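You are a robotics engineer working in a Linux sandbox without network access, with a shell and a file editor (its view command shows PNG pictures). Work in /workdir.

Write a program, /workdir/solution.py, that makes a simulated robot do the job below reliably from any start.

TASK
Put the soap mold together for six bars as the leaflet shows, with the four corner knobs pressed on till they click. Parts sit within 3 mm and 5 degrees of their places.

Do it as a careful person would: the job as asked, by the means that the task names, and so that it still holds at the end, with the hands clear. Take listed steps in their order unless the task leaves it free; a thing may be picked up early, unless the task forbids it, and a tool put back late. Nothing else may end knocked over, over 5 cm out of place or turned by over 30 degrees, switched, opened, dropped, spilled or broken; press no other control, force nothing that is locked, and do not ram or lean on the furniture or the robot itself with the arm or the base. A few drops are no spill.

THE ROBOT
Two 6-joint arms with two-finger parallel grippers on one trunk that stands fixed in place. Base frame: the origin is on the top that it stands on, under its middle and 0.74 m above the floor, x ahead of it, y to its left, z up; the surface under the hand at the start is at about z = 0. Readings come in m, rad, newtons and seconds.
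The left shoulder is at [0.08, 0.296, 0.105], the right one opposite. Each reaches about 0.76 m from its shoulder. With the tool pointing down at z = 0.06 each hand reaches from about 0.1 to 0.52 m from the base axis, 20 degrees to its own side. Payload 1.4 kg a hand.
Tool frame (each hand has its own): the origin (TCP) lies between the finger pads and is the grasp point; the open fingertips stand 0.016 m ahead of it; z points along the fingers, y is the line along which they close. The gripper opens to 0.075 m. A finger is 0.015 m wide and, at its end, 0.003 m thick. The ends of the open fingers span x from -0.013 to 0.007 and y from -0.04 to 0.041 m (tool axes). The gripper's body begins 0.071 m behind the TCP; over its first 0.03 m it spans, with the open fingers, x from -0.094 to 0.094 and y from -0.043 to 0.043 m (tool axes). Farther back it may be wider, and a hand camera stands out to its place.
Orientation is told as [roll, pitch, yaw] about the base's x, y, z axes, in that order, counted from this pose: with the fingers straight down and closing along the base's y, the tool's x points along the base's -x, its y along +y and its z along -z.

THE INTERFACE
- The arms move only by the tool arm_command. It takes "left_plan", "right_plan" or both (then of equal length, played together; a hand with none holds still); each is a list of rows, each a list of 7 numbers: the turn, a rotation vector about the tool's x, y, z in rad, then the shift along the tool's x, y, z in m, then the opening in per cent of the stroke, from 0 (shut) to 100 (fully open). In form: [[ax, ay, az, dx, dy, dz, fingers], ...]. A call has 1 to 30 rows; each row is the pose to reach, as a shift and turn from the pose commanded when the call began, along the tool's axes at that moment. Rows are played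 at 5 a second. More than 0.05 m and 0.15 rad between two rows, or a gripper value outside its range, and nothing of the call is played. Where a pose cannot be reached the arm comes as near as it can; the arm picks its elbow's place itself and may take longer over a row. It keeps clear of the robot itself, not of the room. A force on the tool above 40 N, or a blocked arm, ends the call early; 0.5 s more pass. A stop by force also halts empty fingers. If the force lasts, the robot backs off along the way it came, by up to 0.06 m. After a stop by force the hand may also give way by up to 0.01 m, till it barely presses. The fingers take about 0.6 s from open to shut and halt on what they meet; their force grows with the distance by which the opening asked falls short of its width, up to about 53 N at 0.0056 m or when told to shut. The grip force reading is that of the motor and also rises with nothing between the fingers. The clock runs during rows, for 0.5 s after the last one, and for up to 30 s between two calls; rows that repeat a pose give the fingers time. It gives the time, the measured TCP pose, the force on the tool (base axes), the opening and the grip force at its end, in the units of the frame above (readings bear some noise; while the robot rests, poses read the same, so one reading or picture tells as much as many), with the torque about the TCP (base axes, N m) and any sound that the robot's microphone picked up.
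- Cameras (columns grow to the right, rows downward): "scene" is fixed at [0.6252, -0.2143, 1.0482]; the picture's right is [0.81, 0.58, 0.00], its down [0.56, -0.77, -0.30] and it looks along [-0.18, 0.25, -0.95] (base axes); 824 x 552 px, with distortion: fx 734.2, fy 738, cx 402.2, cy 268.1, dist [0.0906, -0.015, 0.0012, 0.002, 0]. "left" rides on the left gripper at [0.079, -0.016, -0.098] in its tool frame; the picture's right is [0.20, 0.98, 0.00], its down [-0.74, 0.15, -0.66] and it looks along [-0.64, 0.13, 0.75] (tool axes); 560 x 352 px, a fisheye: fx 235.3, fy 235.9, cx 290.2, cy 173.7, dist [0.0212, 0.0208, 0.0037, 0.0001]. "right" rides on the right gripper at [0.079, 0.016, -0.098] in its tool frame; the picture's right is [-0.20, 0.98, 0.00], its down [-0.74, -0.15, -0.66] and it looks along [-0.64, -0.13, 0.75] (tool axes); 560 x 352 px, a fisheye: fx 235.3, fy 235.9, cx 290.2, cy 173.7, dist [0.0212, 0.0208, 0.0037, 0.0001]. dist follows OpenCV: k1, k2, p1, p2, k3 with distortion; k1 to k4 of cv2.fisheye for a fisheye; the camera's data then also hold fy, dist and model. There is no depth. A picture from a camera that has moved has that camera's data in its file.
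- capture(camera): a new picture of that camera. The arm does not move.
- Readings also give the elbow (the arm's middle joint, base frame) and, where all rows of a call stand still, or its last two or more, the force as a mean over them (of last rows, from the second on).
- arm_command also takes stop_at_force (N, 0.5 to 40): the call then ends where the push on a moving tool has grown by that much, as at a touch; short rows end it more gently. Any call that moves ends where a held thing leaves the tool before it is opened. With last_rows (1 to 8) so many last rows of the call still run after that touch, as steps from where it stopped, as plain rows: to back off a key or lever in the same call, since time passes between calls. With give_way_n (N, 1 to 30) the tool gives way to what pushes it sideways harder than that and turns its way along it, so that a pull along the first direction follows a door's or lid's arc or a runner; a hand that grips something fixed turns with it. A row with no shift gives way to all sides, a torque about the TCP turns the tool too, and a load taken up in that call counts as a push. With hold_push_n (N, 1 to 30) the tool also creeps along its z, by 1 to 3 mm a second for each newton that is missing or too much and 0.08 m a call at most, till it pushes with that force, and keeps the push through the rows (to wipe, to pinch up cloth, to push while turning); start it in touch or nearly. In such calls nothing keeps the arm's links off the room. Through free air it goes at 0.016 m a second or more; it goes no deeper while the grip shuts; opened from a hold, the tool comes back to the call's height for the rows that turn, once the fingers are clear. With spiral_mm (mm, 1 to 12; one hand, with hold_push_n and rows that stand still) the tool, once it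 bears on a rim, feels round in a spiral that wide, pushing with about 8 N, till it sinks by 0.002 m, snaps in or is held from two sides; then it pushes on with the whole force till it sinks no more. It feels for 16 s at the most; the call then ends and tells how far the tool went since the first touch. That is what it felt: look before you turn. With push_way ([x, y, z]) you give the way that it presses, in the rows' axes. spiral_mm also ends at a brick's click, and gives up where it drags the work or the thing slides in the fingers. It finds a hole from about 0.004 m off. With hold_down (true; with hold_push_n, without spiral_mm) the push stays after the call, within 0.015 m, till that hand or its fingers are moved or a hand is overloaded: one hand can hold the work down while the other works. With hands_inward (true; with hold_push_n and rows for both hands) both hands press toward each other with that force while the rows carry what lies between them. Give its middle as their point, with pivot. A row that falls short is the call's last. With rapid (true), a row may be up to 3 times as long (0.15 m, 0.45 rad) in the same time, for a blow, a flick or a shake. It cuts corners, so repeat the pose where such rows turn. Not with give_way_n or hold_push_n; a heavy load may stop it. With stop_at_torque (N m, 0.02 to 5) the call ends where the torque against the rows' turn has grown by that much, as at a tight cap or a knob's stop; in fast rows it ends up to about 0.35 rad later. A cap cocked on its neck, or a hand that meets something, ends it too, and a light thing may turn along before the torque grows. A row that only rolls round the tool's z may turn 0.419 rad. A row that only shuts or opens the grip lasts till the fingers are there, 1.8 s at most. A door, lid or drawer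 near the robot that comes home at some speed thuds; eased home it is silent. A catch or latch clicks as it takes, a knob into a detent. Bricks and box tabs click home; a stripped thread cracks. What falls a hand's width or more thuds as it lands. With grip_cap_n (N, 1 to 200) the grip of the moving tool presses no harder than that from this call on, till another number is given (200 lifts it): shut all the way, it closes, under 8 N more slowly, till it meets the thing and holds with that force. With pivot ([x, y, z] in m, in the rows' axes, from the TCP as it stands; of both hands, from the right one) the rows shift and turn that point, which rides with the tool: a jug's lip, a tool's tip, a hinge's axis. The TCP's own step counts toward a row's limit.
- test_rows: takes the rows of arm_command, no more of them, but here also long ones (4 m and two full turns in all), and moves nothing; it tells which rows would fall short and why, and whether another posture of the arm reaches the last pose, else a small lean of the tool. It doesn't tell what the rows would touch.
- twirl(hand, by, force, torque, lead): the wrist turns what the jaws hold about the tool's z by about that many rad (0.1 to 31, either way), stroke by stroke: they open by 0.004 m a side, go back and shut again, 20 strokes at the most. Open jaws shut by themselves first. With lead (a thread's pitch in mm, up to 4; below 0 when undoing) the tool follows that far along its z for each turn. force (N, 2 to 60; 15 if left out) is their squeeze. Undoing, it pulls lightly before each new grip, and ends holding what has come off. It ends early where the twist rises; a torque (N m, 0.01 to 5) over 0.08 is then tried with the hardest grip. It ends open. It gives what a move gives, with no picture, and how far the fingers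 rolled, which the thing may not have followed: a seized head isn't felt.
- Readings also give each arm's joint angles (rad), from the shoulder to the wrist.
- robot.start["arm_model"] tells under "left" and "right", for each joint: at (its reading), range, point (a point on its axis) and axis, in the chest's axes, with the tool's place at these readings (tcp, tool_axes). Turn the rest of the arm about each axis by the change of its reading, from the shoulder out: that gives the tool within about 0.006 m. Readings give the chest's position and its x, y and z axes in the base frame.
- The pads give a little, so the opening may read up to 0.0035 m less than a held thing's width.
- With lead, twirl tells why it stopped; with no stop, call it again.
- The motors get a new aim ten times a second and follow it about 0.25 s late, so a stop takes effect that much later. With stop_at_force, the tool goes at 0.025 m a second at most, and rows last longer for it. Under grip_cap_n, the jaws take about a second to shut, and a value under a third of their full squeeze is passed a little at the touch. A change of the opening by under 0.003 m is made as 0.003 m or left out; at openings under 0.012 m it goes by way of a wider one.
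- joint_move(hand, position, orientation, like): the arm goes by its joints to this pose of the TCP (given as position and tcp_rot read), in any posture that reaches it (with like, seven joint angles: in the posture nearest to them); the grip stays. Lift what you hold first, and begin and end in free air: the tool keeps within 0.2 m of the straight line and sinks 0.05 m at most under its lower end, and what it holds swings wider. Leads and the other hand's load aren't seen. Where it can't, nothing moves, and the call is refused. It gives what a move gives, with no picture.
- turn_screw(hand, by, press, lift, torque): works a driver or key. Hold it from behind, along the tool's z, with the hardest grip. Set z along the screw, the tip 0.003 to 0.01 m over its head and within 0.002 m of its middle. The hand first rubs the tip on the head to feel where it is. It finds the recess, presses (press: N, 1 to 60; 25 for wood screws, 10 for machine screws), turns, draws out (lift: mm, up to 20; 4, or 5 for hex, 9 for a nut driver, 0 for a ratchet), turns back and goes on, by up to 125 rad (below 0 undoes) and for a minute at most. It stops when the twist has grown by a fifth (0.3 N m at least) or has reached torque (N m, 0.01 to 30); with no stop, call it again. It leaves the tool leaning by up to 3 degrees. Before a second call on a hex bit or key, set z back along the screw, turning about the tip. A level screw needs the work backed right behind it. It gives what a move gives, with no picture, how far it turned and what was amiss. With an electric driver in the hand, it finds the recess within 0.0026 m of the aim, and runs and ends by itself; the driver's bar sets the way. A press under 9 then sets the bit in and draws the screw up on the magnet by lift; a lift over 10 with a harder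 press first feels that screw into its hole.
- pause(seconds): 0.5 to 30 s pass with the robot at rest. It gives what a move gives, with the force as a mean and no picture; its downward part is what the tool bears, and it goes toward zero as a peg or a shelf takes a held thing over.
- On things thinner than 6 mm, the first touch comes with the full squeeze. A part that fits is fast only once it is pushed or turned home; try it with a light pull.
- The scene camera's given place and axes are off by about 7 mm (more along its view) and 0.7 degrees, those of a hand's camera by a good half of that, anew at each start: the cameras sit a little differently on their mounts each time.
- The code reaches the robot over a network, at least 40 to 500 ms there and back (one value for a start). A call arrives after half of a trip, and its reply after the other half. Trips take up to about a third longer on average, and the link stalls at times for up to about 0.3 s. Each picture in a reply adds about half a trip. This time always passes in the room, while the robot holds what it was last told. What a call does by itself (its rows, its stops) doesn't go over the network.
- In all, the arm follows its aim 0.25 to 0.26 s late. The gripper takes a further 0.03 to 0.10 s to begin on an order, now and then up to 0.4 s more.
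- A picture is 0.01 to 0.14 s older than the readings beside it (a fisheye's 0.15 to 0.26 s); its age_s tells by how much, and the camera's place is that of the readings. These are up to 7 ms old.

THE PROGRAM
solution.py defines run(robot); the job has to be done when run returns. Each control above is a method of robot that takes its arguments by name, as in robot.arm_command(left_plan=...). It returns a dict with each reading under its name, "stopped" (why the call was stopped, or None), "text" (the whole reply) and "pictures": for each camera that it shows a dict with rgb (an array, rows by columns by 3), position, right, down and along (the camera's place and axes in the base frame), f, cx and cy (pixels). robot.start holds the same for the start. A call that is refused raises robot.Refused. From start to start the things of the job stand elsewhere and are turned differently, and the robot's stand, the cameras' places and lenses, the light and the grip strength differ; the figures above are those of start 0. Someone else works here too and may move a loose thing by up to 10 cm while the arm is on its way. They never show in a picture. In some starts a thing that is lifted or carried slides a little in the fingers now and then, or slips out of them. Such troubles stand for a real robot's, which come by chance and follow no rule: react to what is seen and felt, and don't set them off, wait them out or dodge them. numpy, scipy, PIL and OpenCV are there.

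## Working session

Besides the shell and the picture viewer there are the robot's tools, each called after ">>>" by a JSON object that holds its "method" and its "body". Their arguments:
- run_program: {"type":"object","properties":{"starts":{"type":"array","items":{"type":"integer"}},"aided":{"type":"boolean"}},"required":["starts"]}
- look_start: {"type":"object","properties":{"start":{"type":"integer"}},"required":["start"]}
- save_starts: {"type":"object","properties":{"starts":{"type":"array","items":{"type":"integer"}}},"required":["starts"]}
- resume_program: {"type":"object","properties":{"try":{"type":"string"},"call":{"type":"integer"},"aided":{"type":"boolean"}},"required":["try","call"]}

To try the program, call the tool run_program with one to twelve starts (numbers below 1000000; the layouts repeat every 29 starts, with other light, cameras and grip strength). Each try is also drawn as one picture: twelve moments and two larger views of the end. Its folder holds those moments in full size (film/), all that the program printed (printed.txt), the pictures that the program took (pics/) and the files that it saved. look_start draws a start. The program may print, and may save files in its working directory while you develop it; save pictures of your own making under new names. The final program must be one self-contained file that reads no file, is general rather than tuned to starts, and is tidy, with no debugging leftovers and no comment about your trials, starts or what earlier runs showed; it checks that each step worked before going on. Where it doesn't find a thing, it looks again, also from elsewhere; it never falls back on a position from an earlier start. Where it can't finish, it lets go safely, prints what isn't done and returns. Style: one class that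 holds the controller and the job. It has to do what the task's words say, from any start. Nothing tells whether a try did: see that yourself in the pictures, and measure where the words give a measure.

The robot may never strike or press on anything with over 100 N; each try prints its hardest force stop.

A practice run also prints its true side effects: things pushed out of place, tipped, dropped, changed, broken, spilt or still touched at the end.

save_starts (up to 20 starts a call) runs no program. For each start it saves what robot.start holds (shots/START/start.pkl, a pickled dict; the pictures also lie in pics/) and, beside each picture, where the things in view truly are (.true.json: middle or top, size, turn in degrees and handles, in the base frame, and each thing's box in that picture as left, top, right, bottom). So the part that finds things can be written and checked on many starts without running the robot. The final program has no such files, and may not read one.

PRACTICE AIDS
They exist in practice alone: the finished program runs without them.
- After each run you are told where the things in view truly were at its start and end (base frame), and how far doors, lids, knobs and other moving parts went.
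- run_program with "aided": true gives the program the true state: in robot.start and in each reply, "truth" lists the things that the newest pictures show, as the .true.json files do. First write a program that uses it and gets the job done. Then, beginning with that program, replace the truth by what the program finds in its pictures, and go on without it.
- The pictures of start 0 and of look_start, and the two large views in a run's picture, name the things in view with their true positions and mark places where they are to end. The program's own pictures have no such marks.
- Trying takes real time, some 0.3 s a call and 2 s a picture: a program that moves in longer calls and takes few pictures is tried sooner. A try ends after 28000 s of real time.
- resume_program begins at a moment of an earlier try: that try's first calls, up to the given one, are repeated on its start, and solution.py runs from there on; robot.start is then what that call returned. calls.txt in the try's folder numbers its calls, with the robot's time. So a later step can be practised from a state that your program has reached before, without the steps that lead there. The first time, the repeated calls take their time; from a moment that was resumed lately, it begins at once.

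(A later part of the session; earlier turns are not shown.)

```bash
cd /workdir && cat src/c_move.py
```

```text
    def family(self, name):
        return [name] + [part for part in self.on(name) if self.frames[part].shape is not KNOB]

    def in_sight(self, picture, groups):
        return [name for group in groups for name in self.family(group) if len(self.outline(picture, name)[0]) >= 25]

    def look(self, hand, target, wide=False):
        """Takes a picture with a hand's camera and matches a thing, its neighbours and what the hand holds."""
        def named(groups):
            return list(dict.fromkeys([target] + self.in_sight(picture, self.on(hand) + groups)))

        picture, group = self.snap(hand), self.frames[target].parent or target
        names = named([group, 'base', *STANDS] if wide else [group])
        held = [name for name in names if self.frames[name].parent == hand]
        for name in names:
            self.doubt(name, IN_HAND if name in held else CREEP)
        fit = self.match(picture, names)
        if fit.quality[target] < GOOD_FIT:
            self.doubt(group, spread(FLAT + (4,), (12, 12, 0)))
            self.fade(self.plays[hand], 2 * PLAY, 0.5)
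            names = named([group, 'base', *STANDS])
            fit = self.match(picture, names)
        for name in held:
            cov = self.cov.copy()
            self.doubt(name, SLIPPED)
            slipped = self.match(picture, names)
            if slipped.score > fit.score + 2: log('     slip gain', round(slipped.score - fit.score, 1))
            if slipped.score > fit.score + 4:
                fit = slipped
            else:
                self.cov = cov
        for name in [target] + held:
            if fit.quality[name] < GOOD_FIT:
                raise RuntimeError(f'the {name} is not where it was expected')
        self.learn(picture, names, fit)
        return picture

    def survey(self):
        """Parks both arms and finds the things again in the scene picture."""
        for hand in SIDE:
            self.park(hand)
        picture = self.snap('scene')
        for name in SHAPES:
            self.refind(picture, name)
        self.spot_knobs(picture)

    def refind(self, picture, name):
        if name in self.frames:
            self.doubt(name, spread(FLAT + (1,), (3, 3, 0)))
            fit = self.match(picture, self.family(name))
            if fit.quality[name] > 0.65:
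                self.learn(picture, self.family(name), fit)
                return
        if not self.find(picture, name):
            raise RuntimeError(f'the {name} cannot be found')

    # ------------------------------------------------------------ keeping clear

    def ease(self, hand, poses):
        """How far an arm is from its limits, and from postures that it was not let into, at some true tool poses."""
        joints = joints_for(hand, poses) - self.bias(hand)
        return np.min([slack(joints)] + [2 * abs(joints - barred).max(-1) - 0.4 for barred in self.barred[hand]], 0)

    def room_at(self, points, ignore=()):
        """Distance from points to the nearest thing or fixed part of the robot, as far as it is under 5 cm."""
        columns = [(0, 0, 0.05, 9.)] + [(*root_of(hand)[:2], 0.05, 0.15) for hand in SIDE]
        room = np.min([np.maximum(norm(points[..., :2] - [x, y], axis=-1) - radius, points[..., Z] - height)
                       for x, y, radius, height in columns], 0)
        for name in self.things():
            if name not in ignore:
                boxes, local = self.frames[name].shape.boxes, carry(inv(self.pose(name)), points)
                gaps = distance_to(np.array([[boxes[:, 0].min(0), boxes[:, 1].max(0)]]), local)
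                gaps[gaps < 0.1] = distance_to(boxes, local[gaps < 0.1])
                room = np.minimum(room, gaps)
        return room

    def clearance(self, hand, joints, gap=None, ignore=()):
        """How far an arm and its load are from everything else at each of some true joint angles."""
        middles, radii = arm_balls(hand, joints, self.gap(hand) if gap is None else gap)
        tool = arm_frames(hand, joints)[..., 6, :, :]
        for name in set(self.on(hand)) - set(ignore):
            boxes = self.frames[name].shape.boxes
            (x0, y0, z0), (x1, y1, z1) = boxes[:, 0].min(0), boxes[:, 1].max(0)
            hull = np.array(list(product(np.linspace(x0, x1, 9), (y0, y1), (z0, z1))))
            middles = np.concatenate([middles, carry(tool @ self.pose(name, hand), hull)], -2)
            radii = np.r_[radii, np.zeros(len(hull))]
        other = 'left' if hand == 'right' else 'right'
        others, other_radii = arm_balls(other, self.joints[other] + self.bias(other), self.gap(other))
        apart = (norm(middles[..., None, :] - others, axis=-1) - other_radii).min(-1) - 0.04
        room = np.minimum(self.room_at(middles, list(ignore) + self.on(hand)), np.minimum(apart, middles[..., Z]))
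        if 'leaflet' in self.frames:
            room = np.minimum(room, 0.12 - carry(inv(self.pose('leaflet')), middles)[..., Y])
        return (room - radii).min(-1)

    def route(self, hand, start, end):
        """A way through joint space that keeps clear, directly or over ever bolder random via points."""
        def dense(corners):
            legs = [np.linspace(a, b, int(abs((b - a) * [2, 2, 1.5, 1, 1, 1]).max() / 0.06) + 2)
                    for a, b in zip(corners, corners[1:])]
            return np.concatenate([legs[0]] + [leg[1:] for leg in legs[1:]])

        def is_clear(way, margin):
            places = arm_frames(hand, way)[:, 6, :3, 3]
            from_ends = norm(places[:, None] - places[[0, -1]], axis=2)
            needed = np.minimum(margin, (at_ends - 2 * MM + 0.1 * from_ends).min(1))
            return slack(way - self.bias(hand)).min() > least_slack and (self.clearance(hand, way) > needed).all()

        def lifted(joints, bold):
            pose = arm_frames(hand, joints)[6]
            inward = (root_of(hand) - pose[:3, 3]) * [1, 1, 0] * self.random.uniform(0, 0.3)
            pose = shift(*inward + [0, 0, self.random.uniform(0.01, 0.04 + 0.15 * bold)]) @ pose
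            return joints_for(hand, pose) + np.eye(6)[0] * self.random.normal(0, 0.5 * bold)

        ends = np.array([start, end])
        at_ends, least_slack = self.clearance(hand, ends), min(0.05, slack(ends - self.bias(hand)).min() - 0.01)
        for bold in np.linspace(0, 1, 600):
            vias = [lifted(start, bold), lifted(end, bold)]
            vias.insert(1, np.mean(vias, 0) + bold * self.random.normal([0, -0.3, 0, 0, 0, 0], 0.3))
            way = dense([start] + [via for via in vias if bold and self.random.random() < 0.6] + [end])
            margin = 0.025 - 0.015 * bold
            if is_clear(np.r_[way[:-1:5], way[-1:]], margin) and is_clear(way, margin):
                return way
        raise RuntimeError(f'the {hand} arm finds no clear way')

    # ------------------------------------------------------------ moving

    def note(self, reply):
        self.reading = reply
        self.heard += ' '.join(line for line in reply['text'].splitlines() if line.startswith('heard'))
        self.joints = {hand: joints_for(hand, self.read_pose(hand)) for hand in SIDE}

    def send(self, hand, poses, **options):
        """Commands tool poses, one a row, in the robot's own uncorrected terms."""
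        for first in range(0, len(poses), 30):
            part = poses[first:first + 30]
            rows = np.c_[to_vector(inv(self.command[hand]) @ part), np.full(len(part), self.opening[hand])]
            self.note(self.robot.arm_command(**{hand + '_plan': rows.tolist()}, **options))
            self.command[hand] = part[-1]
            if 'would meet' in self.reading['text']:
                self.barred[hand].append(joints_for(hand, poses[-1]))
            if self.reading['stopped'] or 'would meet' in self.reading['text']:
                self.command[hand], self.trim[hand] = self.read_pose(hand), np.zeros(6)
                self.adrift.add(hand)
                raise RuntimeError(f"the {hand} arm was stopped: {self.reading['stopped'] or 'the robot is in its way'}")

    def synchronise(self, hand):
        """In free air, makes the commanded pose a known one."""
        pose, (q1, q2, q3, q4, q5, q6), side = self.read_pose(hand), self.joints[hand].tolist(), -SIDE[hand]
        self.note(self.robot.joint_move(
            hand=hand, position=pose[:3, 3].tolist(), like=[side * q1, q2, 0, q3, q4, side * q5 + np.pi / 2, side * q6],
            orientation=Rotation.from_matrix((pose @ DOWN)[:3, :3]).as_euler('xyz').tolist()))
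        self.command[hand] = pose
        self.adrift.discard(hand)

    def aim(self, hand, poses):
        """The joint readings at which the tool truly has these poses."""
        return joints_for(hand, poses @ inv(from_vector(self.state[self.frames[hand].slot]))) - self.bias(hand)

    def follow(self, hand, joints, step=0.03, rest=1):
        """Commands a way of joint readings in rows of about the given length, then rests for some rows."""
        poses = np.r_[self.command[hand][None], arm_frames(hand, joints)[:, 6]]
        rows = []
        for start, end in zip(poses, poses[1:]):
            move = to_vector(inv(start) @ end)
            count = int(max(norm(move[:3]) / 4, norm(move[3:])) / step) + 1
            rows.extend(between(start, end, np.arange(1, count + 1) / count))
        self.send(hand, np.array(rows + rows[-1:] * rest))

    def travel_to_joints(self, hand, end):
        if hand in self.adrift:
            self.synchronise(hand)
        way = self.route(hand, self.joints[hand] + self.bias(hand), end)
        self.trim[hand] = np.zeros(6)
        self.follow(hand, np.r_[way[2:-1:2], way[-1:]] - self.bias(hand), rest=2)

    def travel(self, hand, goal):
        """Brings a tool to a true pose by a clear way, with the other arm out of the way."""
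        self.park('left' if hand == 'right' else 'right')
        end = self.aim(hand, goal) + self.bias(hand)
        if self.ease(hand, goal) < 0 or self.clearance(hand, end, self.opening[hand] * OPEN / 100) < -2 * MM:
            raise RuntimeError(f'the {hand} hand cannot reach its goal')
        self.travel_to_joints(hand, end)
        if norm((self.pose(hand) - goal)[:3, 3]) > 0.02:
            self.adrift.add(hand)
            raise RuntimeError(f'the {hand} hand has not arrived')

    def park(self, hand):
        if abs(self.joints[hand] - self.homes[hand]).max() > 0.1:
            self.travel_to_joints(hand, self.homes[hand] + self.bias(hand))

    def glide(self, hand, goal, step=0.008):
        """Moves a tool straight to a true pose."""
        self.follow(hand, self.aim(hand, goal[None]) + self.trim[hand], step)

    def steer(self, hand, goal):
        """Glides to a true pose and learns what the joints' friction takes away. Returns the distance left."""
        self.glide(hand, goal)
        self.trim[hand] = np.clip(self.trim[hand] + 0.8 * (self.aim(hand, goal) - self.joints[hand]), -0.02, 0.02)
        return norm((self.pose(hand) - goal)[:3, 3])

    def relax(self, hand):
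        """Commands the pose that the hand has, so that it stops pushing."""
        self.trim[hand] = np.zeros(6)
        self.follow(hand, self.joints[hand][None], 0.008)

    def rise(self, hand, height, step=0.012):
        """Moves a tool straight up, and back towards the shoulder as far as its reach demands."""
        pose = self.pose(hand)
        inward = (root_of(hand) - pose[:3, 3]) * [1, 1, 0]
        goals = shift(*(np.outer(np.linspace(0, 0.2, 21), inward) + [0, 0, height]).T) @ pose
        self.glide(hand, goals[np.argmax(self.ease(hand, goals) > min(0.05, self.ease(hand, pose)))], step)

    def set_gap(self, hand, gap):
        self.opening[hand] = 100 * gap / OPEN
        self.send(hand, np.tile(self.command[hand], (4, 1, 1)))

    def prepare(self):
        """Calibrates the hand cameras by the open fingers and folds both arms up, away from the table."""
        for hand in SIDE:
            self.opening[hand], self.trim[hand] = 100, np.zeros(6)
            self.homes[hand] = np.array([self.joints[hand][0], -0.55, 1.4, 1.35, 0, 0])
            self.synchronise(hand)
            self.follow(hand, np.linspace(self.joints[hand], self.homes[hand], 10)[1:])
            self.add(hand + ' fingers', hand, EYE, spread(0, 0.1), finger_shape(hand))
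            self.learn(self.snap(hand), [hand + ' fingers'])
```

```bash
cd /workdir && sed -n 1,300p src/d_job.py
```

```text
    # ------------------------------------------------------------ planning

    def waiting(self, kind):
        """The parts of a kind that are not in the mold yet."""
        return [name for name in self.things() if name.startswith(kind) and self.frames[name].parent != 'base']

    def free_seats(self, kind):
        taken = [self.frames[name].rest[:3, 3] for name in self.on('base') if name.startswith(kind)]
        return [seat for seat in SEATS[kind] if all(norm(seat[:3, 3] - place) > 0.01 for place in taken)]

    def ranked(self, options):
        """Options, which begin with their merit, from the best on. After setbacks chance has a growing say."""
        whims = 0.03 * self.setbacks * self.random.random(len(options))
        return [options[index] for index in np.argsort(-whims - [option[0] for option in options])]

    def hover_ease(self, hand, tools, height=HOVER):
        return np.minimum(self.ease(hand, tools), self.ease(hand, shift(z=height) @ tools))

    def plate_ease(self, hand, kind, poses):
        """How easily a hand holds a plate at, and hovering over, some poses: by pose, end and tilt."""
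        return self.hover_ease(hand, poses[..., None, None, :, :] @ plate_grips(kind)) - 0.1 * abs(TILTS - 35 * DEG)

    def pull_needed(self):
        """The shortest shift of the long board after which a hand takes its plates easily, and that hand."""
        board, parts = self.pose('long board'), self.family('long board')[1:]
        hand = min(SIDE, key=lambda hand: norm(root_of(hand) - board[:3, 3]))
        if not parts:
            return EYE, hand
        inward = yaw_of(board) if (root_of(hand) - board[:3, 3]) @ board[:3, X] > 0 else yaw_of(board) + np.pi
        length, heading = mesh(np.arange(0, 0.2, 0.01), np.arange(-25, 26, 5) * DEG).T
        moves = shift(length * np.cos(inward + heading), length * np.sin(inward + heading))
        ease = np.min([self.plate_ease(hand, part[:-2], moves @ self.pose(part))[..., TILTS < 46 * DEG].max((1, 2))
                       for part in parts], 0)
        if ease[0] > COMFORT / 2:
            return EYE, hand
        room = self.room_at(carry(moves @ board, rim_of('long board')), self.family('long board') + self.family('base'))
        merit = np.minimum(ease, 0.8 * COMFORT) - 0.3 * length + 8 * np.minimum(room.min(1), 0.025)
        return moves[(merit - 0.01 * abs(heading)).argmax()], hand

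    def workability(self, bases, pull):
        """How easily the hardest of the remaining steps is done, for some poses of the base."""
        eases = []
        for kind in PLATES:
            parts = [(pull if self.frames[name].parent == 'long board' else EYE) @ self.pose(name)
                     for name in self.waiting(kind) if self.frames[name].parent in STANDS]
            fetch = {hand: self.plate_ease(hand, kind, np.array(parts)).max(1).min(0) if parts else 1 for hand in SIDE}
            eases += [np.max([np.minimum(self.plate_ease(hand, kind, bases @ seat), fetch[hand]) for hand in SIDE],
                             (0, 2, 3)) for seat in self.free_seats(kind)]
        for hand in SIDE:
            for part in set(self.on(hand)) - set(KNOBS):
                seats = np.concatenate([seat @ HALF_TURNS for seat in self.free_seats(part[:-2])])
                eases.append(self.hover_ease(hand, bases[:, None] @ seats @ inv(self.pose(part, hand))).max(1))
        for seat in self.free_seats('knob'):
            tops = (bases @ seat)[:, :3, 3] + [0, 0, 0.03]
            eases.append(np.max([self.ease(hand, pinching(tops, heading_to(hand, tops), 25 * DEG)) for hand in SIDE], 0))
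        return np.min(eases, 0)

    def base_room(self, bases, pull=EYE):
        """How far the base is from other things, the place where the long board is to go, and the table's sides."""
        rim = carry(bases, rim_of('base'))
        board = distance_to(SHAPES['long board'].boxes[:1], carry(inv(pull @ self.pose('long board')), rim))
        room = np.minimum(self.room_at(rim, ['base'] + self.on('base')), np.minimum(board, 0.355 - abs(rim[..., Y])))
        return room.min(-1)

    def base_is_handy(self, pull):
        """Whether the base can stay where it is. The demands fall with each tow, and once the work has begun."""
        base = self.pose('base')[None]
        demand = 0.06 if self.on('base') else max(COMFORT - 0.03 * (self.tows + 1), 0.06)
        return self.workability(base, pull)[0] > demand and (pull is EYE or self.base_room(base, pull)[0] > 0.008)

    def handles(self):
        """Where the base can be towed by: a point on it, the tool's headings there and the width to grip."""
        walls = [self.frames[name].rest for name in self.on('base') if 'wall' in name]
        if walls:
            return [(wall[:3, 3] + [0, 0, 0.042], yaw_of(wall @ HALF_TURNS), 6 * MM) for wall in walls]
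        return [((post - 2 * MM * np.sign(post)) * [1, 1, 0] + [0, 0, 0.057], HEADINGS[::6], 24 * MM) for post in POSTS]

    def plan_tow(self, pull):
        """The tow that brings the base nearest to a good place: hand, grip, its width, the way and its likely end."""
        base = self.pose('base')
        places = mesh(np.arange(0.24, 0.6, 0.02), np.arange(-0.26, 0.3, 0.02), np.arange(0, 180, 10) * DEG)
        places = places[piecewise(lambda some: self.base_room(planar(*some.T), pull), places) > 0.025]
        merit = piecewise(lambda some: self.workability(planar(*some.T), pull), places)
        places = places[merit >= min(merit.max() - 0.03, COMFORT + 0.03)]
        moves = mesh(np.arange(-0.3, 0.31, 0.025), np.arange(-0.3, 0.31, 0.025), (-1, 0, 1))
        moves = moves[(norm(moves[:, :2], axis=1) > 0.02) & (norm(moves[:, :2], axis=1) < 0.31)]

        def miss(ends):
            off = np.hypot(norm(ends[:, None, :2, 3] - places[:, :2], axis=2),
                           0.25 * wrap(yaw_of(ends)[:, None] - places[:, 2], np.pi))
            return np.sort(off, 1)[:, :6].mean(1)

        def crowding(point, moves):
            return sum(np.maximum(0.015 - self.base_room(towed(base, point, moves, swing)), 0).max(1)
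                       for swing in (0.8, 1.15, 1.5))

        options = []
        for handle in self.handles():
            ways = towed(base, handle[0], moves)
            costs = piecewise(miss, ways[:, -1]) + 0.05 * norm(moves[:, :2], axis=1) + 0.01 * abs(moves[:, 2])
            some = np.argsort(costs)[:400]
            costs = costs[some] + 2 * piecewise(lambda few: crowding(handle[0], few), moves[some], 100)
            options += [(-cost, handle, way, twist) for cost, way, twist in zip(costs, ways[some], moves[some, 2])]
        for _, handle, way, twist in sorted(options, key=lambda option: -option[0]):
            about = shift(*handle[0])
            leads = way @ about @ spin(Z, twist * np.minimum(np.arange(1, len(way) + 1) * 10, 22) * DEG) @ inv(about)
            hand, grip = self.tow_grip(handle, leads)
            if hand:
                return hand, grip, handle[2], leads, way[-1]
        raise RuntimeError('there is no way to bring the base within reach')

    def tow_grip(self, handle, way):
        """A free hand and a grip on a handle with which it can follow the base along a way."""
        base, (point, headings, width) = self.pose('base'), handle
        grips = shift(*point) @ pointing(*mesh(headings, np.arange(0, 51, 5) * DEG).T)
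        poses = np.r_[(shift(z=0.05) @ base)[None], base[None], way[1::3], shift(z=0.03) @ way[-1:]]
        options = [(min(ease, 0.3) - 0.2 * grip[Z, X] ** 2, hand, grip) for hand in SIDE if not self.on(hand)
                   for ease, grip in zip(self.ease(hand, poses[:, None] @ grips).min(0), grips) if ease > 0.1]
        for _, hand, grip in self.ranked(options):
            joints = joints_for(hand, poses @ grip)
            if (self.clearance(hand, joints[:2], width + SPARE).min() > 0.006
                    and self.clearance(hand, joints, width, self.family('base')).min() > 0.015):
                return hand, grip
        return None, None

    def plan_plate(self, kind):
        """The hand, the plate of a kind and the grip with which one gets into the mold most easily."""
        options, grips = [], plate_grips(kind)
        for hand, part, seat in product(SIDE, self.waiting(kind), self.free_seats(kind)):
            fetch = self.plate_ease(hand, kind, self.pose(part))
            place = self.plate_ease(hand, kind, self.pose('base') @ seat)
            for end, way, tilt in product(range(2), range(2), range(len(TILTS))):
                ease = min(fetch[end, tilt], place[way, tilt])
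                if ease > 0:
                    options.append((min(ease, 0.3) - 0.15 * abs(TILTS[tilt] - 35 * DEG), hand, part, grips[end, tilt],
                                    self.pose('base') @ seat @ grips[way, tilt]))
        for _, hand, part, grip, last in self.ranked(options):
            tools = np.array([self.pose(part) @ grip, last])
            if self.clearance(hand, joints_for(hand, tools), 0.02, [part]).min() > 2 * MM:
                return hand, part, grip
        raise RuntimeError(f'no hand reaches both a {kind} and its place')

    def choose_seat(self, hand, part):
        """The seat, turned the right way, into which the held part goes most easily, or None."""
        options = []
        for seat in self.free_seats(part[:-2]):
            turns = HALF_TURNS
            if part in KNOBS:
                heading = yaw_of(self.holding_at(hand, part, seat) @ DOWN)
                turns = spin(Z, heading_to(hand, (self.pose('base') @ seat)[None, :3, 3]) - heading)
            for turned in seat @ turns:
                tool = self.holding_at(hand, part, turned)
                ease = self.hover_ease(hand, tool, 0.04 if part in KNOBS else HOVER)
                if ease > 0.01 and self.clearance(hand, joints_for(hand, tool), 0.02, [part]) > 0:
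                    options.append((ease, turned))
        return self.ranked(options)[0][1] if options else None

    # ------------------------------------------------------------ making room to work

    def reach_for(self, hand, name, grip, gap, height=0.055):
        """Opens the fingers and brings them down to a grip on a thing, looking from above and from close by."""
        self.opening[hand] = 100 * gap / OPEN
        self.travel(hand, shift(z=height) @ self.pose(name) @ grip)
        self.look(hand, name, wide=True)
        self.steer(hand, shift(z=0.55 * height) @ self.pose(name) @ grip)
        self.look(hand, name)
        self.steer(hand, shift(z=0.006) @ self.pose(name) @ grip)
        for _ in range(3):
            miss = self.steer(hand, self.pose(name) @ grip)
            if miss < 1.5 * MM:
                break
        log('     reach miss', ((self.pose(hand) - self.pose(name) @ grip)[:3, 3] / MM).round(1))
        if miss > 4 * MM:
            raise RuntimeError(f'the {hand} hand does not get at the {name}')

    def close_on(self, hand, name, width):
        self.set_gap(hand, 0)
        if not self.holds(hand, width):
            raise RuntimeError(f'the {hand} hand has not got hold of the {name}')

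    def holds(self, hand, width):
        return max(width - 3.5 * MM, 1.5 * MM) < self.gap(hand) < width + 3 * MM

    def tow_base(self, pull):
        """Tows the base towards a place where the remaining steps are within easy reach."""
        hand, grip, width, way, end = self.plan_tow(pull)
        self.reach_for(hand, 'base', grip, width + SPARE, 0.05)
        self.close_on(hand, 'base', width)
        tools = shift(z=0.004) @ way @ grip
        move = (tools[-1] - tools[0])[:3, 3]
        log('   tow plan', end[:2, 3], round(yaw_of(end) / DEG), 'from', self.pose('base')[:2, 3], round(yaw_of(self.pose('base')) / DEG))
        self.tows += 1
        self.follow(hand, self.aim(hand, np.r_[tools, shift(*move / norm(move) * 0.028) @ tools[-1:]]), 0.012, 3)
        self.relax(hand)
        self.set_gap(hand, width + SPARE)
        self.add('base', None, end, spread(FLAT + (8,), (15, 15, 0.2)))
        self.rise(hand, 0.05)

    def pull_board(self, hand, pull):
        """Draws the long board within reach by one of its plates, which jams in its clips when it is leant."""
        options = []
        for part, turn, tilt in product(self.family('long board')[1:], HALF_TURNS, np.arange(30, 61, 3) * DEG):
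            grip = turn @ shift(0.012 - self.frames[part].shape.half, 0, 0.042) @ pointing(0, tilt)
            tool = self.pose(part) @ grip
            ease = min(self.ease(hand, tool), self.ease(hand, shift(z=0.035) @ tool) + 0.03, 0.15)
            options.append((ease - 0.2 * tilt, part, grip))
        _, part, grip = max(options, key=lambda option: option[0])
        self.reach_for(hand, part, grip, 0.04, 0.035)
        self.close_on(hand, part, self.frames[part].shape.thickness)
        self.board_home = self.pose('long board') if self.board_home is None else self.board_home
        plate, move = self.pose(part), pull[:3, 3]
        log('   pull', move, 'from', self.pose('long board')[:2, 3], round(yaw_of(self.pose('long board')) / DEG))
        leant = plate @ spin(X, LEAN * np.sign(self.pose(part, 'long board')[Y, 3])) @ grip
        shares = np.linspace(0, 1 + 0.02 / norm(move), 8)
        tools = shift(*np.outer(move, shares)) @ leant @ spin(Y, -np.minimum(shares, 0.5) * 20 * DEG)
        self.follow(hand, self.aim(hand, tools), 0.008, 3)
        self.glide(hand, pull @ plate @ grip @ spin(Y, -10 * DEG))
        self.relax(hand)
        self.set_gap(hand, 0.03)
        self.add('long board', None, pull @ self.pose('long board'), spread(FLAT + (4,), (15, 10, 0.2)))
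        self.doubt(part, spread(0, (10, 0, 0)))
        self.rise(hand, 0.05)

    def board_strayed(self):
        if self.board_home is None:
            return False
        error = self.pose('long board') - self.board_home
        return norm(error[:2, 3]) > 0.025 or norm(error[:2, X]) > 15 * DEG

    def push_board(self):
        """Pushes the long board back to its place with the tips of the open fingers."""
        board = self.pose('long board')
        move = (self.board_home - board)[:3, 3] * [1, 1, 0]
        turn = max(HALF_TURNS, key=lambda turn: (board @ turn)[:3, X] @ move)
        way = between(board, self.board_home, np.linspace(0, 1, 7)) @ turn @ shift(-0.115, 0, 3 * MM)
        way = np.r_[way[:1] @ shift(-0.018), way[1:], way[-1:] @ shift(0.008)]
        options = []
        for hand, first, last in product(SIDE, PRESS_TILTS, TILTS[:4]):
            tools = way @ pointing(0, np.linspace(first, last, len(way))) @ shift(-4 * MM, 0, -16 * MM)
            room = self.clearance(hand, joints_for(hand, shift(z=0.004) @ tools), OPEN, ['long board']).min()
            ease = self.ease(hand, tools).min()
            options.append((min(ease, 0.2) + 20 * min(room, 0.002) - 0.1 * (first + last), hand, tools))
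        merit, hand, tools = max(options, key=lambda option: option[0])
        log('   push', move, round(merit, 2), hand, np.arccos(-tools[[0, -1], 2, 2]) / DEG)
        self.opening[hand] = 100
        self.travel(hand, shift(z=0.04) @ tools[0])
        self.look(hand, 'long board')
        tools = self.pose('long board') @ inv(board) @ tools
        self.steer(hand, shift(z=0.01) @ tools[0])
        self.steer(hand, tools[0])
        self.follow(hand, self.aim(hand, tools[1:]) + self.trim[hand], 0.012)
        self.glide(hand, shift(*-0.02 * move / norm(move)) @ self.pose(hand))
        self.add('long board', None, self.board_home, spread(FLAT + (4,), (15, 10, 0.2)))
        self.rise(hand, 0.05)

    # ------------------------------------------------------------ taking and placing

    def take(self, hand, part, grip, gap):
        """Grips a part; from then on it rides with the hand, squared up between the pads."""
        self.reach_for(hand, part, grip, gap)
        error = to_vector(self.pose(part, hand) @ grip)
        self.close_on(hand, part, self.frames[part].shape.thickness)
        self.add(part, hand, from_vector(error * [0, 1, 0, 1, 0, 1]) @ inv(grip), GRIPPED)

    def holding_at(self, hand, part, pose):
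        """The tool poses that put the held part at some poses on the base."""
        return self.pose('base') @ pose @ inv(self.pose(part, hand))

    def offset(self, part, seat):
        """How a part is turned and shifted against its seat."""
        return to_vector(inv(seat) @ self.pose(part, 'base'))

    def line_up(self, hand, part, seat, height):
        """Brings a held part down to a height over its seat in steps, each making up for what the last one missed."""
        for above, look in ((11, False), (7, True), (3.5, False), (0, False)):
            self.steer(hand, self.holding_at(hand, part, seat @ shift(z=height + above * MM)))
            if look:
                self.look(hand, 'base')
        log('   aligned', (self.offset(part, seat) / spread(1, 1)).round(1))

    def sway(self, hand, part, seat, size):
        """Rubs a held part about over its seat under a light, straight push."""
        height, rows = self.offset(part, seat)[5], np.arange(1, 31)[:, None]
        waves = np.sin(2 * np.pi * rows / [11, 9, 13, 15, 6.5, 4] + self.random.uniform(0, 6, 6))
        waves *= spread((0.3, 0.4, 0.4), (2, 2, 0.7)) * size * np.sqrt(abs(np.sin(np.pi * rows / len(rows))))
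        joints = self.aim(hand, self.holding_at(hand, part, seat @ shift(z=height) @ from_vector(waves)))
        self.follow(hand, joints + windup(hand, self.joints[hand], self.pose(part)[:3, 3], [0, 0, -2.5]))
        self.look(hand, 'base')

    def lower(self, hand, part, seat, low):
        """Lets a held part down towards its seat, swaying it ever wider where it hangs. Tells whether it got low."""
        stuck = 0
        while stuck < 4 and self.offset(part, seat)[5] > low + 0.7 * MM * stuck:
            height = self.offset(part, seat)[5]
            if stuck:
                self.sway(hand, part, seat, stuck + 0.3)
            else:
                self.glide(hand, self.holding_at(hand, part, seat @ shift(z=max(height - 0.01, low - 0.004))), 0.003)
            log('   down', stuck, (self.offset(part, seat) / spread(1, 1)).round(1))
```

```bash
cd /workdir && sed -n 300,570p src/d_job.py; cat src/e_tail.py; cat dev/build.sh
```

```text
            log('   down', stuck, (self.offset(part, seat) / spread(1, 1)).round(1))
            stuck = 0 if height - self.offset(part, seat)[5] > 2.5 * MM else stuck + 1
        return stuck < 4

    def deliver(self, hand, part):
        """Puts the held part where it belongs."""
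        seat = self.choose_seat(hand, part)
        if part in KNOBS:
            upright = seat is not None and -0.05 < -self.holding_at(hand, part, seat)[Z, X] < 0.7
            return self.put_on(hand, part, seat) if upright else self.lay_down(hand, part)
        if seat is None:
            raise RuntimeError(f'the {hand} hand cannot reach a place for the {part}')
        self.insert(hand, part, seat)

    # ------------------------------------------------------------ the plates

    def fit_plate(self, kind):
        hand, part, grip = self.plan_plate(kind)
        board = self.frames[part].parent
        self.take(hand, part, grip, 0.034)
        self.relax(hand)
        self.doubt(board, spread(FLAT + (1,), (2, 2, 0)))
        self.rise(hand, 0.025, 0.005)
        self.rise(hand, HOVER - 0.02)
        self.deliver(hand, part)

    def insert(self, hand, part, seat):
        self.travel(hand, self.holding_at(hand, part, seat @ shift(z=HOVER)))
        self.look(hand, 'base')
        height = 0.054
        for _ in range(4):
            self.line_up(hand, part, seat, height)
            if self.lower(hand, part, seat, 1.5 * MM) or self.offset(part, seat)[5] < 8 * MM:
                break
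            height = self.offset(part, seat)[5] + 8 * MM
        else:
            raise RuntimeError(f'the {part} does not go in')
        self.relax(hand)
        self.set_gap(hand, 0.02)
        self.add(part, 'base', seat, spread((1, 1, 0.5), (0.6, 0.6, 3)))
        self.rise(hand, 0.06)
        self.look(hand, part)
        log('   end', part, (self.offset(part, seat) / spread(1, 1)).round(1))

    # ------------------------------------------------------------ the knobs

    def knob_grips(self, hand, name, tilts):
        """Clear and easy tool poses at a loose knob: their ease, their tilts and the poses."""
        pose = self.pose(name)
        axis = pose[:3, Z] * np.sign(pose[Z, Z] + 1e-9)
        flat, lean = axis[Z] > 0.98, norm(axis[:2])
        headings, tilts = mesh(HEADINGS if flat else np.arctan2(axis[Y], axis[X]) + np.array([0, np.pi]), tilts).T
        tools = pinching(pose[:3, 3] + 6 * MM * lean * axis[Z] * axis, headings, tilts, (3 + 4 * lean ** 2) * MM)
        ways = shift(z=np.array([0, 0.025, 0.05]))[:, None] @ tools
        ease = self.ease(hand, ways).min(0)
        some = np.flatnonzero(ease > 0.05)
        room = self.clearance(hand, joints_for(hand, ways[:, some]), KNOB_GAP, [name]).min(0, initial=1)
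        ease, some = (np.minimum(ease[some], 0.3) + 15 * np.minimum(room - 0.004, 0))[room > 0], some[room > 0]
        return ease, tilts[some], tools[some]

    def pressing(self, hand):
        """For each tilt, how well a hand presses a knob onto the free post where that is easiest."""
        places = np.array([(self.pose('base') @ seat)[:3, 3] for seat in self.free_seats('knob')])
        ease = self.hover_ease(hand, pinching(places, heading_to(hand, places), PRESS_TILTS[:, None]), 0.04)
        return np.minimum(ease.max(1), 0.25) - 0.3 * abs(PRESS_TILTS - 15 * DEG)

    def plan_knob(self, name):
        """The best way to take a knob that lies flat straight to a post: merit, hand and the tool's pose."""
        options = []
        for hand in SIDE if self.pose(name)[Z, Z] > 0.98 else ():
            merits = self.pressing(hand)
            for ease, tilt, tool in zip(*self.knob_grips(hand, name, PRESS_TILTS)):
                merit = min(ease, merits[abs(PRESS_TILTS - tilt).argmin()]) - 0.01 * abs(joints_for(hand, tool)[5])
                options += [(merit, hand, tool)] * int(merit > 0.03)
        return self.ranked(options)[0] if options else (0, None, None)

    def laying_spots(self, name):
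        """Free places on the boards from where a knob is easy to bring to a post."""
        grid = mesh(np.arange(-0.08, 0.081, 0.02), np.arange(-0.09, 0.091, 0.03), [0.024])
        spots = np.concatenate([carry(self.pose(board), grid) for board in STANDS])
        spots = spots[self.room_at(spots + [0, 0, 0.026], [name]) > 0.0395]
        fetch = np.max([np.minimum(self.ease(hand, pinching(spots, heading_to(hand, spots), PRESS_TILTS[:, None])),
                                   self.pressing(hand)[:, None]).max(0) for hand in SIDE], 0)
        return spots[fetch > fetch.max() - 0.03]

    def layings(self, hand, held, spots):
        """Tool poses that set a knob, held in some pose, down on one of the spots as flat as may be, with merits."""
        downs = pointing(*mesh(HEADINGS, KNOB_TILTS).T)
        knobs = downs @ held
        lean = np.arccos(np.clip(knobs[:, Z, Z], -1, 1))
        lift = BOARD_TOP + knob_height(lean) + MM - knobs[:, Z, 3]
        some = np.flatnonzero(lean < lean.min() + 25 * DEG)
        spot = spots[self.random.integers(len(spots), size=len(some))]
        tools = shift(spot[:, X], spot[:, Y], lift[some]) @ downs[some]
        ease = self.hover_ease(hand, tools, 0.04)
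        merits = np.minimum(ease, 0.2) - 0.3 * np.maximum(lean[some] - 10 * DEG, 0)
        return list(zip(merits[ease > 0.03], tools[ease > 0.03]))

    def can_lay(self, hand, name, tool):
        return self.clearance(hand, joints_for(hand, shift(z=3 * MM) @ tool), KNOB_GAP, [name]) > 0

    def plan_relay(self, name):
        """The hand and the tool's pose with which a knob is best taken to be laid flat where it is easy to fetch."""
        spots = self.laying_spots(name)
        options = [(merit + min(ease - 0.2, 0), hand, tool, end) for hand in SIDE
                   for ease, _, tool in zip(*self.knob_grips(hand, name, KNOB_TILTS))
                   for merit, end in self.layings(hand, inv(tool) @ self.pose(name), spots)]
        for _, hand, tool, end in self.ranked(options):
            if self.can_lay(hand, name, end):
                return hand, tool
        raise RuntimeError(f'no hand gets at the {name}')

    def inspect(self, name):
        """Looks at a loose knob from close by, with the hand that is likely to take it."""
        _, hand, tool = self.plan_knob(name)
        views = [(1, hand, shift(z=0.05) @ tool)] if hand else []
        for hand in SIDE:
            tools = pinching(self.pose(name)[:3, 3] + [0, 0, 0.06], *mesh(HEADINGS, PRESS_TILTS).T)
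            joints = joints_for(hand, tools)
            merits = np.minimum(self.ease(hand, tools), 10 * self.clearance(hand, joints, KNOB_GAP).clip(-1, 0.025))
            views += [(merit - 0.02 * abs(turn), hand, tool) for merit, turn, tool in zip(merits, joints[:, 5], tools)]
        _, hand, tool = self.ranked(views)[0]
        self.opening[hand] = 100 * KNOB_GAP / OPEN
        self.travel(hand, tool)
        picture = self.snap(hand)
        self.learn(picture, self.in_sight(picture, ['base', *STANDS]))
        if not self.make_out(picture, name):
            raise RuntimeError(f'the {name} is not where it was expected')
        self.tell_faces(picture, name)

    def tell_faces(self, picture, name):
        """Turns a knob's frame over if the picture shows that its hole is on the other side. Tells whether it did."""
        eye = self.pose(picture.camera, name)[:3, 3]
        wrong = abs(eye[Z]) > 0.4 * norm(eye) and self.hole_shows(picture, name) != (eye[Z] < 0)
        if wrong:
            self.add(name, None, self.pose(name) @ spin(Y, np.pi), spread((3, 3, 0), 2))
        return wrong

    def fit_knob(self):
        """Takes the handiest knob: straight to a post if it can be, else to a better place."""
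        if not self.waiting('knob'):
            self.mirages.clear()
            raise RuntimeError('no loose knob is in sight')
        name = max(self.waiting('knob'), key=lambda name: self.plan_knob(name)[0])
        self.inspect(name)
        merit, hand, tool = self.plan_knob(name)
        log('   knob plan', name, round(merit, 2), hand, self.pose(name)[:3, 3], self.pose(name)[:3, 2])
        if hand:
            self.take(hand, name, inv(self.pose(name)) @ tool, KNOB_GAP)
            self.rise(hand, 0.04)
            return self.deliver(hand, name)
        for _ in range(2):
            hand, tool = self.plan_relay(name)
            self.travel(hand, shift(z=0.04) @ tool)
            if not self.tell_faces(self.look(hand, name, wide=True), name):
                self.take(hand, name, inv(self.pose(name)) @ tool, KNOB_GAP)
                self.rise(hand, 0.04)
                return self.lay_down(hand, name)
        raise RuntimeError(f'it is not clear which way round the {name} lies')

    def lay_down(self, hand, name):
        """Sets the held knob down, as flat as may be, where it is easy to fetch."""
        spots = self.laying_spots(name)
        options = [option for _ in range(5) for option in self.layings(hand, self.pose(name, hand), spots)]
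        end = next((tool for _, tool in self.ranked(options) if self.can_lay(hand, name, tool)), None)
        if end is None:
            raise RuntimeError(f'there is no place to lay the {name} down')
        self.travel(hand, shift(z=0.04) @ end)
        self.steer(hand, shift(z=0.01) @ end)
        self.glide(hand, end)
        self.set_gap(hand, KNOB_GAP)
        self.add(name, None, self.pose(name), spread(5, 3))
        self.rise(hand, 0.04)

    def put_on(self, hand, name, seat):
        """Sets the held knob on its pin and presses it home."""
        self.travel(hand, self.holding_at(hand, name, seat @ shift(z=0.035)))
        self.look(hand, 'base')
        self.heard = ''
        for _ in range(3):
            self.line_up(hand, name, seat, 0.0135)
            if self.lower(hand, name, seat, 5 * MM) and self.press(hand, name, seat):
                break
        else:
            self.rise(hand, 0.04)
            self.lay_down(hand, name)
            raise RuntimeError(f'the {name} does not go onto its pin')
        self.set_gap(hand, KNOB_GAP)
        self.add(name, 'base', seat, spread((1, 1, 0), (0.5, 0.5, 3)))
        self.rise(hand, 0.04)
        self.look(hand, name)
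        log('   end', name, (self.offset(name, seat) / spread(1, 1)).round(1))

    def clicked(self):
        return 'snap' in self.heard or 'click' in self.heard

    def press(self, hand, name, seat):
        """Presses a held knob down its pin ever harder. Tells whether it has clicked."""
        joints, force = self.aim(hand, self.holding_at(hand, name, seat)), 0
        newton = windup(hand, joints, self.pose(name)[:3, 3], [0, 0, -1])
        while force < 36 and not self.clicked():
            self.follow(hand, joints + np.outer(force + np.linspace(0, 4, 4)[1:], newton))
            force += 4
        log('   pressed', force, self.clicked(), (self.offset(name, seat) / spread(1, 1)).round(1), self.reading[hand + '_force'])
        self.follow(hand, joints + np.outer(np.linspace(force, 0, 8)[1:], newton))
        return self.clicked()

    # ------------------------------------------------------------ the job

    def left_to_do(self):
        return [kind for kind in SEATS for _ in self.free_seats(kind)]

    def advance(self):
        """Does the step that the state of the job calls for. Tells whether there was one."""
        kinds, (pull, puller) = self.left_to_do(), self.pull_needed()
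        loads = [(hand, part) for hand in SIDE for part in self.on(hand)]
        if kinds and not self.base_is_handy(pull):
            self.tow_base(pull)
        elif loads:
            self.deliver(*loads[0])
        elif pull is not EYE:
            self.pull_board(puller, pull)
        elif kinds and kinds[0] in PLATES:
            self.fit_plate(kinds[0])
        elif self.board_strayed():
            self.push_board()
        elif kinds:
            self.fit_knob()
        else:
            return False
        return True

    def withdraw(self):
        """After a mishap: keeps the parts that are still held, lets go of anything else and lifts the hands."""
        for hand in SIDE:
            for part in self.on(hand):
                if not self.holds(hand, self.frames[part].shape.thickness):
                    self.add(part, None, self.pose(part), spread(10, 30))
                    if part in PLATES or part[:-2] in PLATES: raise KeyError('plate lost')
            if abs(self.joints[hand] - self.homes[hand]).max() > 0.1:
                self.relax(hand)
                if not self.on(hand):
                    self.set_gap(hand, min(self.gap(hand) + 0.014, OPEN))
                self.rise(hand, max(0.15 - self.pose(hand)[Z, 3], 0))

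    def run(self):
        self.prepare()
        least, steps, mishap = np.inf, 0, None
        while self.setbacks < 8 and steps < 16:
            try:
                if mishap:
                    self.withdraw()
                mishap = None
                self.survey()
                if not self.advance():
                    return print('The mold is put together.')
            except (RuntimeError, self.robot.Refused) as error:
                mishap = error
                self.setbacks += 1
                log('!! mishap', error)
                self.mishap_hook()
            steps += 1
            if 'base' in self.frames and len(self.left_to_do()) < least:
                least, steps, self.setbacks = len(self.left_to_do()), 0, 0
        print('Not done:', ', '.join(self.left_to_do()), mishap)


def run(robot):
    MoldAssembler(robot).run()
#!/bin/bash
cd /workdir
if [ "$1" = final ]; then cat src/[a-e]_*.py > solution.py; else cat src/[a-e]_*.py dev/hook.py $1 > solution.py; fi
python3 -m py_compile solution.py && wc -l solution.py
```

```bash
cd /workdir && cat dev/hook.py dev/lib.py dev/t4.py dev/t7.py dev/r3.py dev/r5.py; ls runs | tail -30; ls shots | wc -l
```

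```text
# ======== development hooks ========
import time as _time, traceback as _tb, pickle as _pk
np.set_printoptions(precision=3, suppress=True, linewidth=170)
cv2.setNumThreads(1)
_LOG = open('log.txt', 'w')
TRUTH = open('truth.txt', 'w')
TRACE = open('trace.txt', 'w')
def log(*a):
    print(*a, file=_LOG, flush=True)
def _overlay(m, pic, names, s=2):
    im = cv2.resize(np.uint8(pic.rgb[:, :, ::-1]), None, fx=s, fy=s, interpolation=cv2.INTER_CUBIC)
    for k, n in enumerate(names):
        p, st = m.outline(pic, n)
        if len(p):
            for u in m.imaged(pic, n, p, st).pixels:
                cv2.circle(im, (int((u[0] + .5) * s), int((u[1] + .5) * s)), 1,
                           [(0, 0, 255), (255, 0, 0), (0, 255, 255), (255, 0, 255)][k % 4], -1)
    return im
class _Rob:
    def __init__(s, r):
        s.r, s.start, s.Refused, s.n, s.truth = r, r.start, r.Refused, 0, r.start.get('truth')
    def __getattr__(s, k):
        f = getattr(s.r, k)
        def g(**kw):
            rep = f(**kw)
            s.n += 1
            if 'truth' in rep and k == 'capture':
                s.truth = rep['truth']
                T = s.truth['things'] if isinstance(s.truth, dict) else s.truth
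                print(s.n, kw['camera'], ' | '.join(f"{t['name']} {t.get('centre')} {t.get('yaw')} {t.get('tilt')}" for t in T), file=TRUTH, flush=True)
            if k == 'arm_command' and TRACE: print(s.n, round(rep['clock'], 1), *[x for h in SIDE if h + '_plan' in kw for x in (h, rep[h + '_position'], rep[h + '_tcp_rot'], rep[h + '_force'], rep[h + '_finger_gap'])], file=TRACE, flush=True)
            extra = [l for l in rep.get('text', '').split('\n') if any(w in l.lower() for w in ('sound', 'heard', 'click', 'thud', 'microph', 'short', 'slip'))]
            if extra or rep.get('stopped'): log(f'   #{s.n} {k}', rep.get('stopped'), extra)
            return rep
        return g
_Base = MoldAssembler
class MoldAssembler(_Base):
    count = 0
    def __init__(self, robot):
        _Base.__init__(self, _Rob(robot))
    def snap(self, camera):
        pic = _Base.snap(self, camera)
        pic.n = self.robot.n
        return pic
    def dump(self, tag):
        d = {k: v for k, v in self.__dict__.items() if k not in ('robot',)}
        d['frames'] = {k: Data(slot=f.slot, parent=f.parent, rest=f.rest, shape=next((('P', a) for a, b in PLATES.items() if b is f.shape), None) or next((('S', a) for a, b in SHAPES.items() if b is f.shape), None) or (('K', 0) if f.shape is KNOB else None)) for k, f in self.frames.items()}
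        _pk.dump(d, open(f'state_{tag}.pkl', 'wb'))
    def match(self, picture, names):
        if getattr(picture, 'dumped', 0) == 0 and DUMP:
            picture.dumped = 1
            self.dump(f'{picture.n:03d}')
            _pk.dump((picture.camera, picture.lens, names), open(f'pic_{picture.n:03d}.pkl', 'wb'))
        return _Base.match(self, picture, names)
    def learn(self, picture, names, fit=None):
        fit = fit or self.match(picture, names)
        good = _Base.learn(self, picture, names, fit)
        log(f'  #{picture.n} t={self.reading["clock"]:.0f} {picture.camera}:', ' '.join(f'{n.replace(" ", "_")}={fit.quality[n]:.2f}/{fit.counts[n]}' for n in names if fit.counts[n] > 7))
        cv2.imwrite(f'o{picture.n:03d}.jpg', _overlay(self, picture, names))
        return good
    def mishap_hook(self):
        log(''.join(_tb.format_exc().split('\n')[-8:-2:3]))
        for c in ('scene', 'left', 'right'):
            if c == 'scene' or abs(self.joints[c] - self.homes[c]).max() > 0.1:
                p = self.snap(c)
                cv2.imwrite(f'm{p.n:03d}_{c}.jpg', _overlay(self, p, self.things()))
        self.mishaps = getattr(self, 'mishaps', 0) + 1
        if self.mishaps > MAX_MISHAPS: raise KeyError('too many mishaps')
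    def look(self, hand, *needed, **kw):
        try:
            return _Base.look(self, hand, *needed, **kw)
        except RuntimeError:
            log('  look failed', needed)
            raise
def _traced(name):
    f = getattr(_Base, name)
    def g(self, *a, **k):
        t = _time.process_time()
        log(f'> {name} #{self.robot.n} t={self.reading["clock"]:.0f}', [x for x in a if isinstance(x, (str, int, float))])
        r = f(self, *a, **k)
        if name == 'survey':
            log('   at', ' | '.join(f'{n} {self.pose(n)[:2, 3]} {yaw_of(self.pose(n)) / DEG:.0f}' for n in list(SHAPES)[:3]), 'knobs', len(self.waiting('knob')))
        return r
    setattr(MoldAssembler, name, g)
for _n in ('survey', 'tow_base', 'pull_board', 'fit_plate', 'insert', 'reach_for', 'fit_knob', 'push_board', 'put_on', 'lay_down', 'withdraw', 'inspect'):
    if hasattr(_Base, _n): _traced(_n)
DUMP = True
MAX_MISHAPS = 5
def run(robot):
    m = MoldAssembler(robot)
    try:
        m.run()
    except Exception:
        log(_tb.format_exc())
        print(_tb.format_exc().split('\n')[-2])
        for c in ('scene', 'left', 'right'):
            p = m.snap(c)
            cv2.imwrite(f'fail_{c}.jpg', _overlay(m, p, m.things()))
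    import resource; log('rss', resource.getrusage(0).ru_maxrss // 1024, 'calls', m.robot.n, 'clock', m.reading['clock'], 'cpu', _time.process_time())
import sys,os,glob,pickle,json,time,cv2,numpy as np
sys.path.insert(0,'/workdir/dev')
np.set_printoptions(precision=3,suppress=True,linewidth=170)
src=''.join(open(f).read() for f in sorted(glob.glob('/workdir/src/[a-e]_*.py')))
open('/tmp/sol.py','w').write(src)
exec(compile(src,'/tmp/sol.py','exec'))
from mont import mont
class Fake:
    def __init__(s,n): s.start=pickle.load(open(f'/workdir/shots/{n}/start.pkl','rb'));s.true=json.load(open(f'/workdir/shots/{n}/pics/000_scene.true.json'))['things']
    def capture(s,camera): return {'pictures':s.start['pictures']}
def overlay(m,pic,names,s=2):
    im=cv2.resize(np.uint8(pic.rgb[:,:,::-1]),None,fx=s,fy=s,interpolation=cv2.INTER_CUBIC)
    for k,n in enumerate(names):
        p,st=m.outline(pic,n)
        if len(p):
            for u in m.imaged(pic,n,p,st).pixels: cv2.circle(im,(int((u[0]+.5)*s),int((u[1]+.5)*s)),1 if s>1.5 else 0,[(0,0,255),(255,0,0),(0,255,255),(255,0,255)][k%4],-1)
    return im
def replay(run,n):
    """the assembler as it was before the picture of call n was matched"""
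    d=glob.glob(f'/workdir/runs/{run:03d}_*' if isinstance(run,int) else f'/workdir/runs/{run}')[0]
    m=MoldAssembler.__new__(MoldAssembler);m.__dict__.update(pickle.load(open(f'{d}/state_{n:03d}.pkl','rb')))
    for k,f in m.frames.items():
        s=f.shape; f.shape=None if s is None else {'P':PLATES,'S':SHAPES,'K':{0:KNOB}}[s[0]][s[1]]
    cam,lens,names=pickle.load(open(f'{d}/pic_{n:03d}.pkl','rb'))
    return m,develop(cam,lens),names
def relcov(m,a,b,pt):
    (A,ta),(B,tb)=m.locate(a),m.locate(b);t=ta-tb;p=carry(A,np.array([pt]))[0]
    J=B[:3,:3].T@(t[3:]+np.cross(t[:3].T,p).T);return np.sqrt(np.diag(J@m.cov@J.T))
def log(*a): print(*a)
from lib import *
def world(n):
    r=Fake(n);m=MoldAssembler(r);pic=m.snap('scene');f=f'/tmp/world{n}.pkl'
    if os.path.exists(f):
        m.state,m.cov,fr=pickle.load(open(f,'rb'))
        for k,(slot,parent,rest) in fr.items(): m.frames[k]=Data(slot=slot,parent=parent,rest=rest,shape=SHAPES.get(k) or PLATES.get(k[:-2]))
    else:
        for name in ('long board','short board','base'): m.find(pic,name)
        lf=[x for x in r.true if 'leaflet' in x['name']]
        m.add('leaflet',None,planar(*lf[0]['centre'][:2],lf[0].get('yaw',0)*DEG) if lf else planar(0.64,0.22,-90*DEG),spread(0,0),SHAPES['leaflet'])
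        pickle.dump((m.state,m.cov,{k:(v.slot,v.parent,v.rest) for k,v in m.frames.items()}),open(f,'wb'))
    sb=min([x for x in r.true if x['name']=='parts board'],key=lambda x:norm(m.pose('short board')[:2,3]-x['centre'][:2]))
    off=np.r_[m.pose('short board')[:2,3]-sb['centre'][:2],0]
    m.spot_knobs(pic)
    for h in SIDE: m.joints[h]=m.homes[h]=np.array([m.joints[h][0],-0.55,1.4,1.35,0,0])
    return r,m,pic,off
if __name__=='__main__':
  import resource
  for n in map(int,sys.argv[1:]):
    r,m,pic,off=world(n);t=time.time();pull,h=m.pull_needed();o=f'{n} pull {pull[:2,3]} '
    f=lambda T:f'({T[0,3]:.2f},{T[1,3]:.2f},{wrap(yaw_of(T),np.pi)/DEG:.0f})'
    for c in range(5):
        b=m.pose('base')[None];w=m.workability(b,pull)[0];room=m.base_room(b,pull)[0];o+=f'{f(b[0])} w{w:.2f} r{room*1000:.0f} '
        if m.base_is_handy(pull): break
        try: hand,grip,width,way,end=m.plan_tow(pull)
        except RuntimeError as e: o+=str(e);break
        o+=f'[{hand[0]} t{np.arcsin(-grip[2,0])/DEG:.0f}] {m.base_room(way).min()*1000:.0f} ';m.add('base',None,end,spread(0,0));m.tows+=1
    print(o,f'{time.time()-t:.1f}s',resource.getrusage(0).ru_maxrss//1024,flush=True)
from t4 import *
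for n in map(int,sys.argv[1:]):
    r,m,pic,off=world(n)
    for k in m.things():
        if k[:-2] in PLATES: m.frames[k].shape=None
    if m.pose('base')[0,3]>0.44 and m.pose('short board')[1,3]<0.3: m.add('base',None,planar(0.43,-0.17,-60*DEG),spread(0,0))
    K=[x for x in r.true if 'knob' in x['name']]
    for name in m.waiting('knob'):
        x=min(K,key=lambda x:norm(m.pose(name)[:2,3]-off[:2]-x['centre'][:2]));c=np.array(x['centre'])+off
        rests=[p for p,s in m.knob_rests(c) if abs(np.arccos(p[2,2])/DEG-x['tilt'])<15 and abs(p[2,3]-c[2])<0.004]
        if not rests: print(n,name,'no rest',x);continue
        m.add(name,None,rests[0],spread(0,0))
    o=f'{n}'
    for name in m.waiting('knob'):
        merit,hand,tool=m.plan_knob(name)
        if hand: o+=f' {hand[0]}{merit:.2f}';continue
        P=m.pose(name);side=abs(P[2,2])<0.3
        o+=f' [{P[:2,3]} t{np.arccos(P[2,2])/DEG:.0f}'
        for turn in (np.arange(0,360,45) if side else [0]):
            m.add(name,None,shift(*P[:3,3])@spin(Z,turn*DEG)@shift(*-P[:3,3])@P,spread(0,0))
            try:
                hand,tool=m.plan_relay(name);held=inv(tool)@m.pose(name);sp=m.laying_spots(name)
                end=next((t for _,t in m.ranked([q for _ in range(5) for q in m.layings(hand,held,sp)]) if m.can_lay(hand,name,t)),None)
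                o+=f' {hand[0]}{np.arccos(min(1,(end@held)[2,2]))/DEG:.0f}'
            except RuntimeError as e: o+=' X'
        o+=']'
    print(o,flush=True)
from lib import *
m,pic,names=replay('014_start22',376)
m.learn(pic,names)
print(names,m.waiting('knob'))
merit,hand,tool=m.plan_knob('knob 0');print(merit,hand,np.arcsin(-tool[2,0])/DEG,m.pressing('left'))
m.add('knob 0',hand,inv(tool)@m.pose('knob 0'),GRIPPED)
for seat in m.free_seats('knob'):
    heading=yaw_of(m.holding_at(hand,'knob 0',seat)@DOWN)
    for d in (0,15,-15,30,-30,45,-45):
        t=seat@spin(Z,heading_to(hand,(m.pose('base')@seat)[:3,3])-heading+d*DEG)
        tool=m.holding_at(hand,'knob 0',t);j=joints_for(hand,tool);mid,rad=arm_balls(hand,j,0.02)
        r=m.room_at(mid,['knob 0'])-rad
        print(d,tool[:3,3],m.hover_ease(hand,tool,0.04),m.clearance(hand,j,0.02,['knob 0']),r.argmin(),mid[r.argmin()],m.clearance(hand,j,0.029,['knob 0']))
from lib import *
import ast,re
def traced(run,n):
    for l in open(f'/workdir/runs/{run}/trace.txt'):
        w=l.split()
        if int(w[0])==n:
            p,r,f=[ast.literal_eval(x) for x in re.findall(r'\[.*?\]',l)]
            T=shift(*p);T[:3,:3]=Rotation.from_euler('xyz',r).as_matrix();return w[2],T@DOWN
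if __name__=='__main__':
  for n in (474,476,477,492,506,520):
    try: hand,T=traced('014_start3',n)
    except TypeError: continue
    j=joints_for(hand,T);mid,rad=arm_balls(hand,j,0.046)
    trunk=norm(mid[:,:2],axis=1)-rad-0.05
    o=np.argsort(trunk)[:3]
    print(n,hand,T[:3,3],j,[(int(i),round(trunk[i],3),mid[i].round(3).tolist()) for i in o])
003_start2
004_start2
005_start22
006_start30
007_start1
008_start1
009_start13
010_start14
011_start2
012_start0
012_start2
013_start0
013_start13
013_start2
013_start4
013_start9
014_start0
014_start13
014_start19
014_start22
014_start27
014_start3
014_start4
014_start9
32
```

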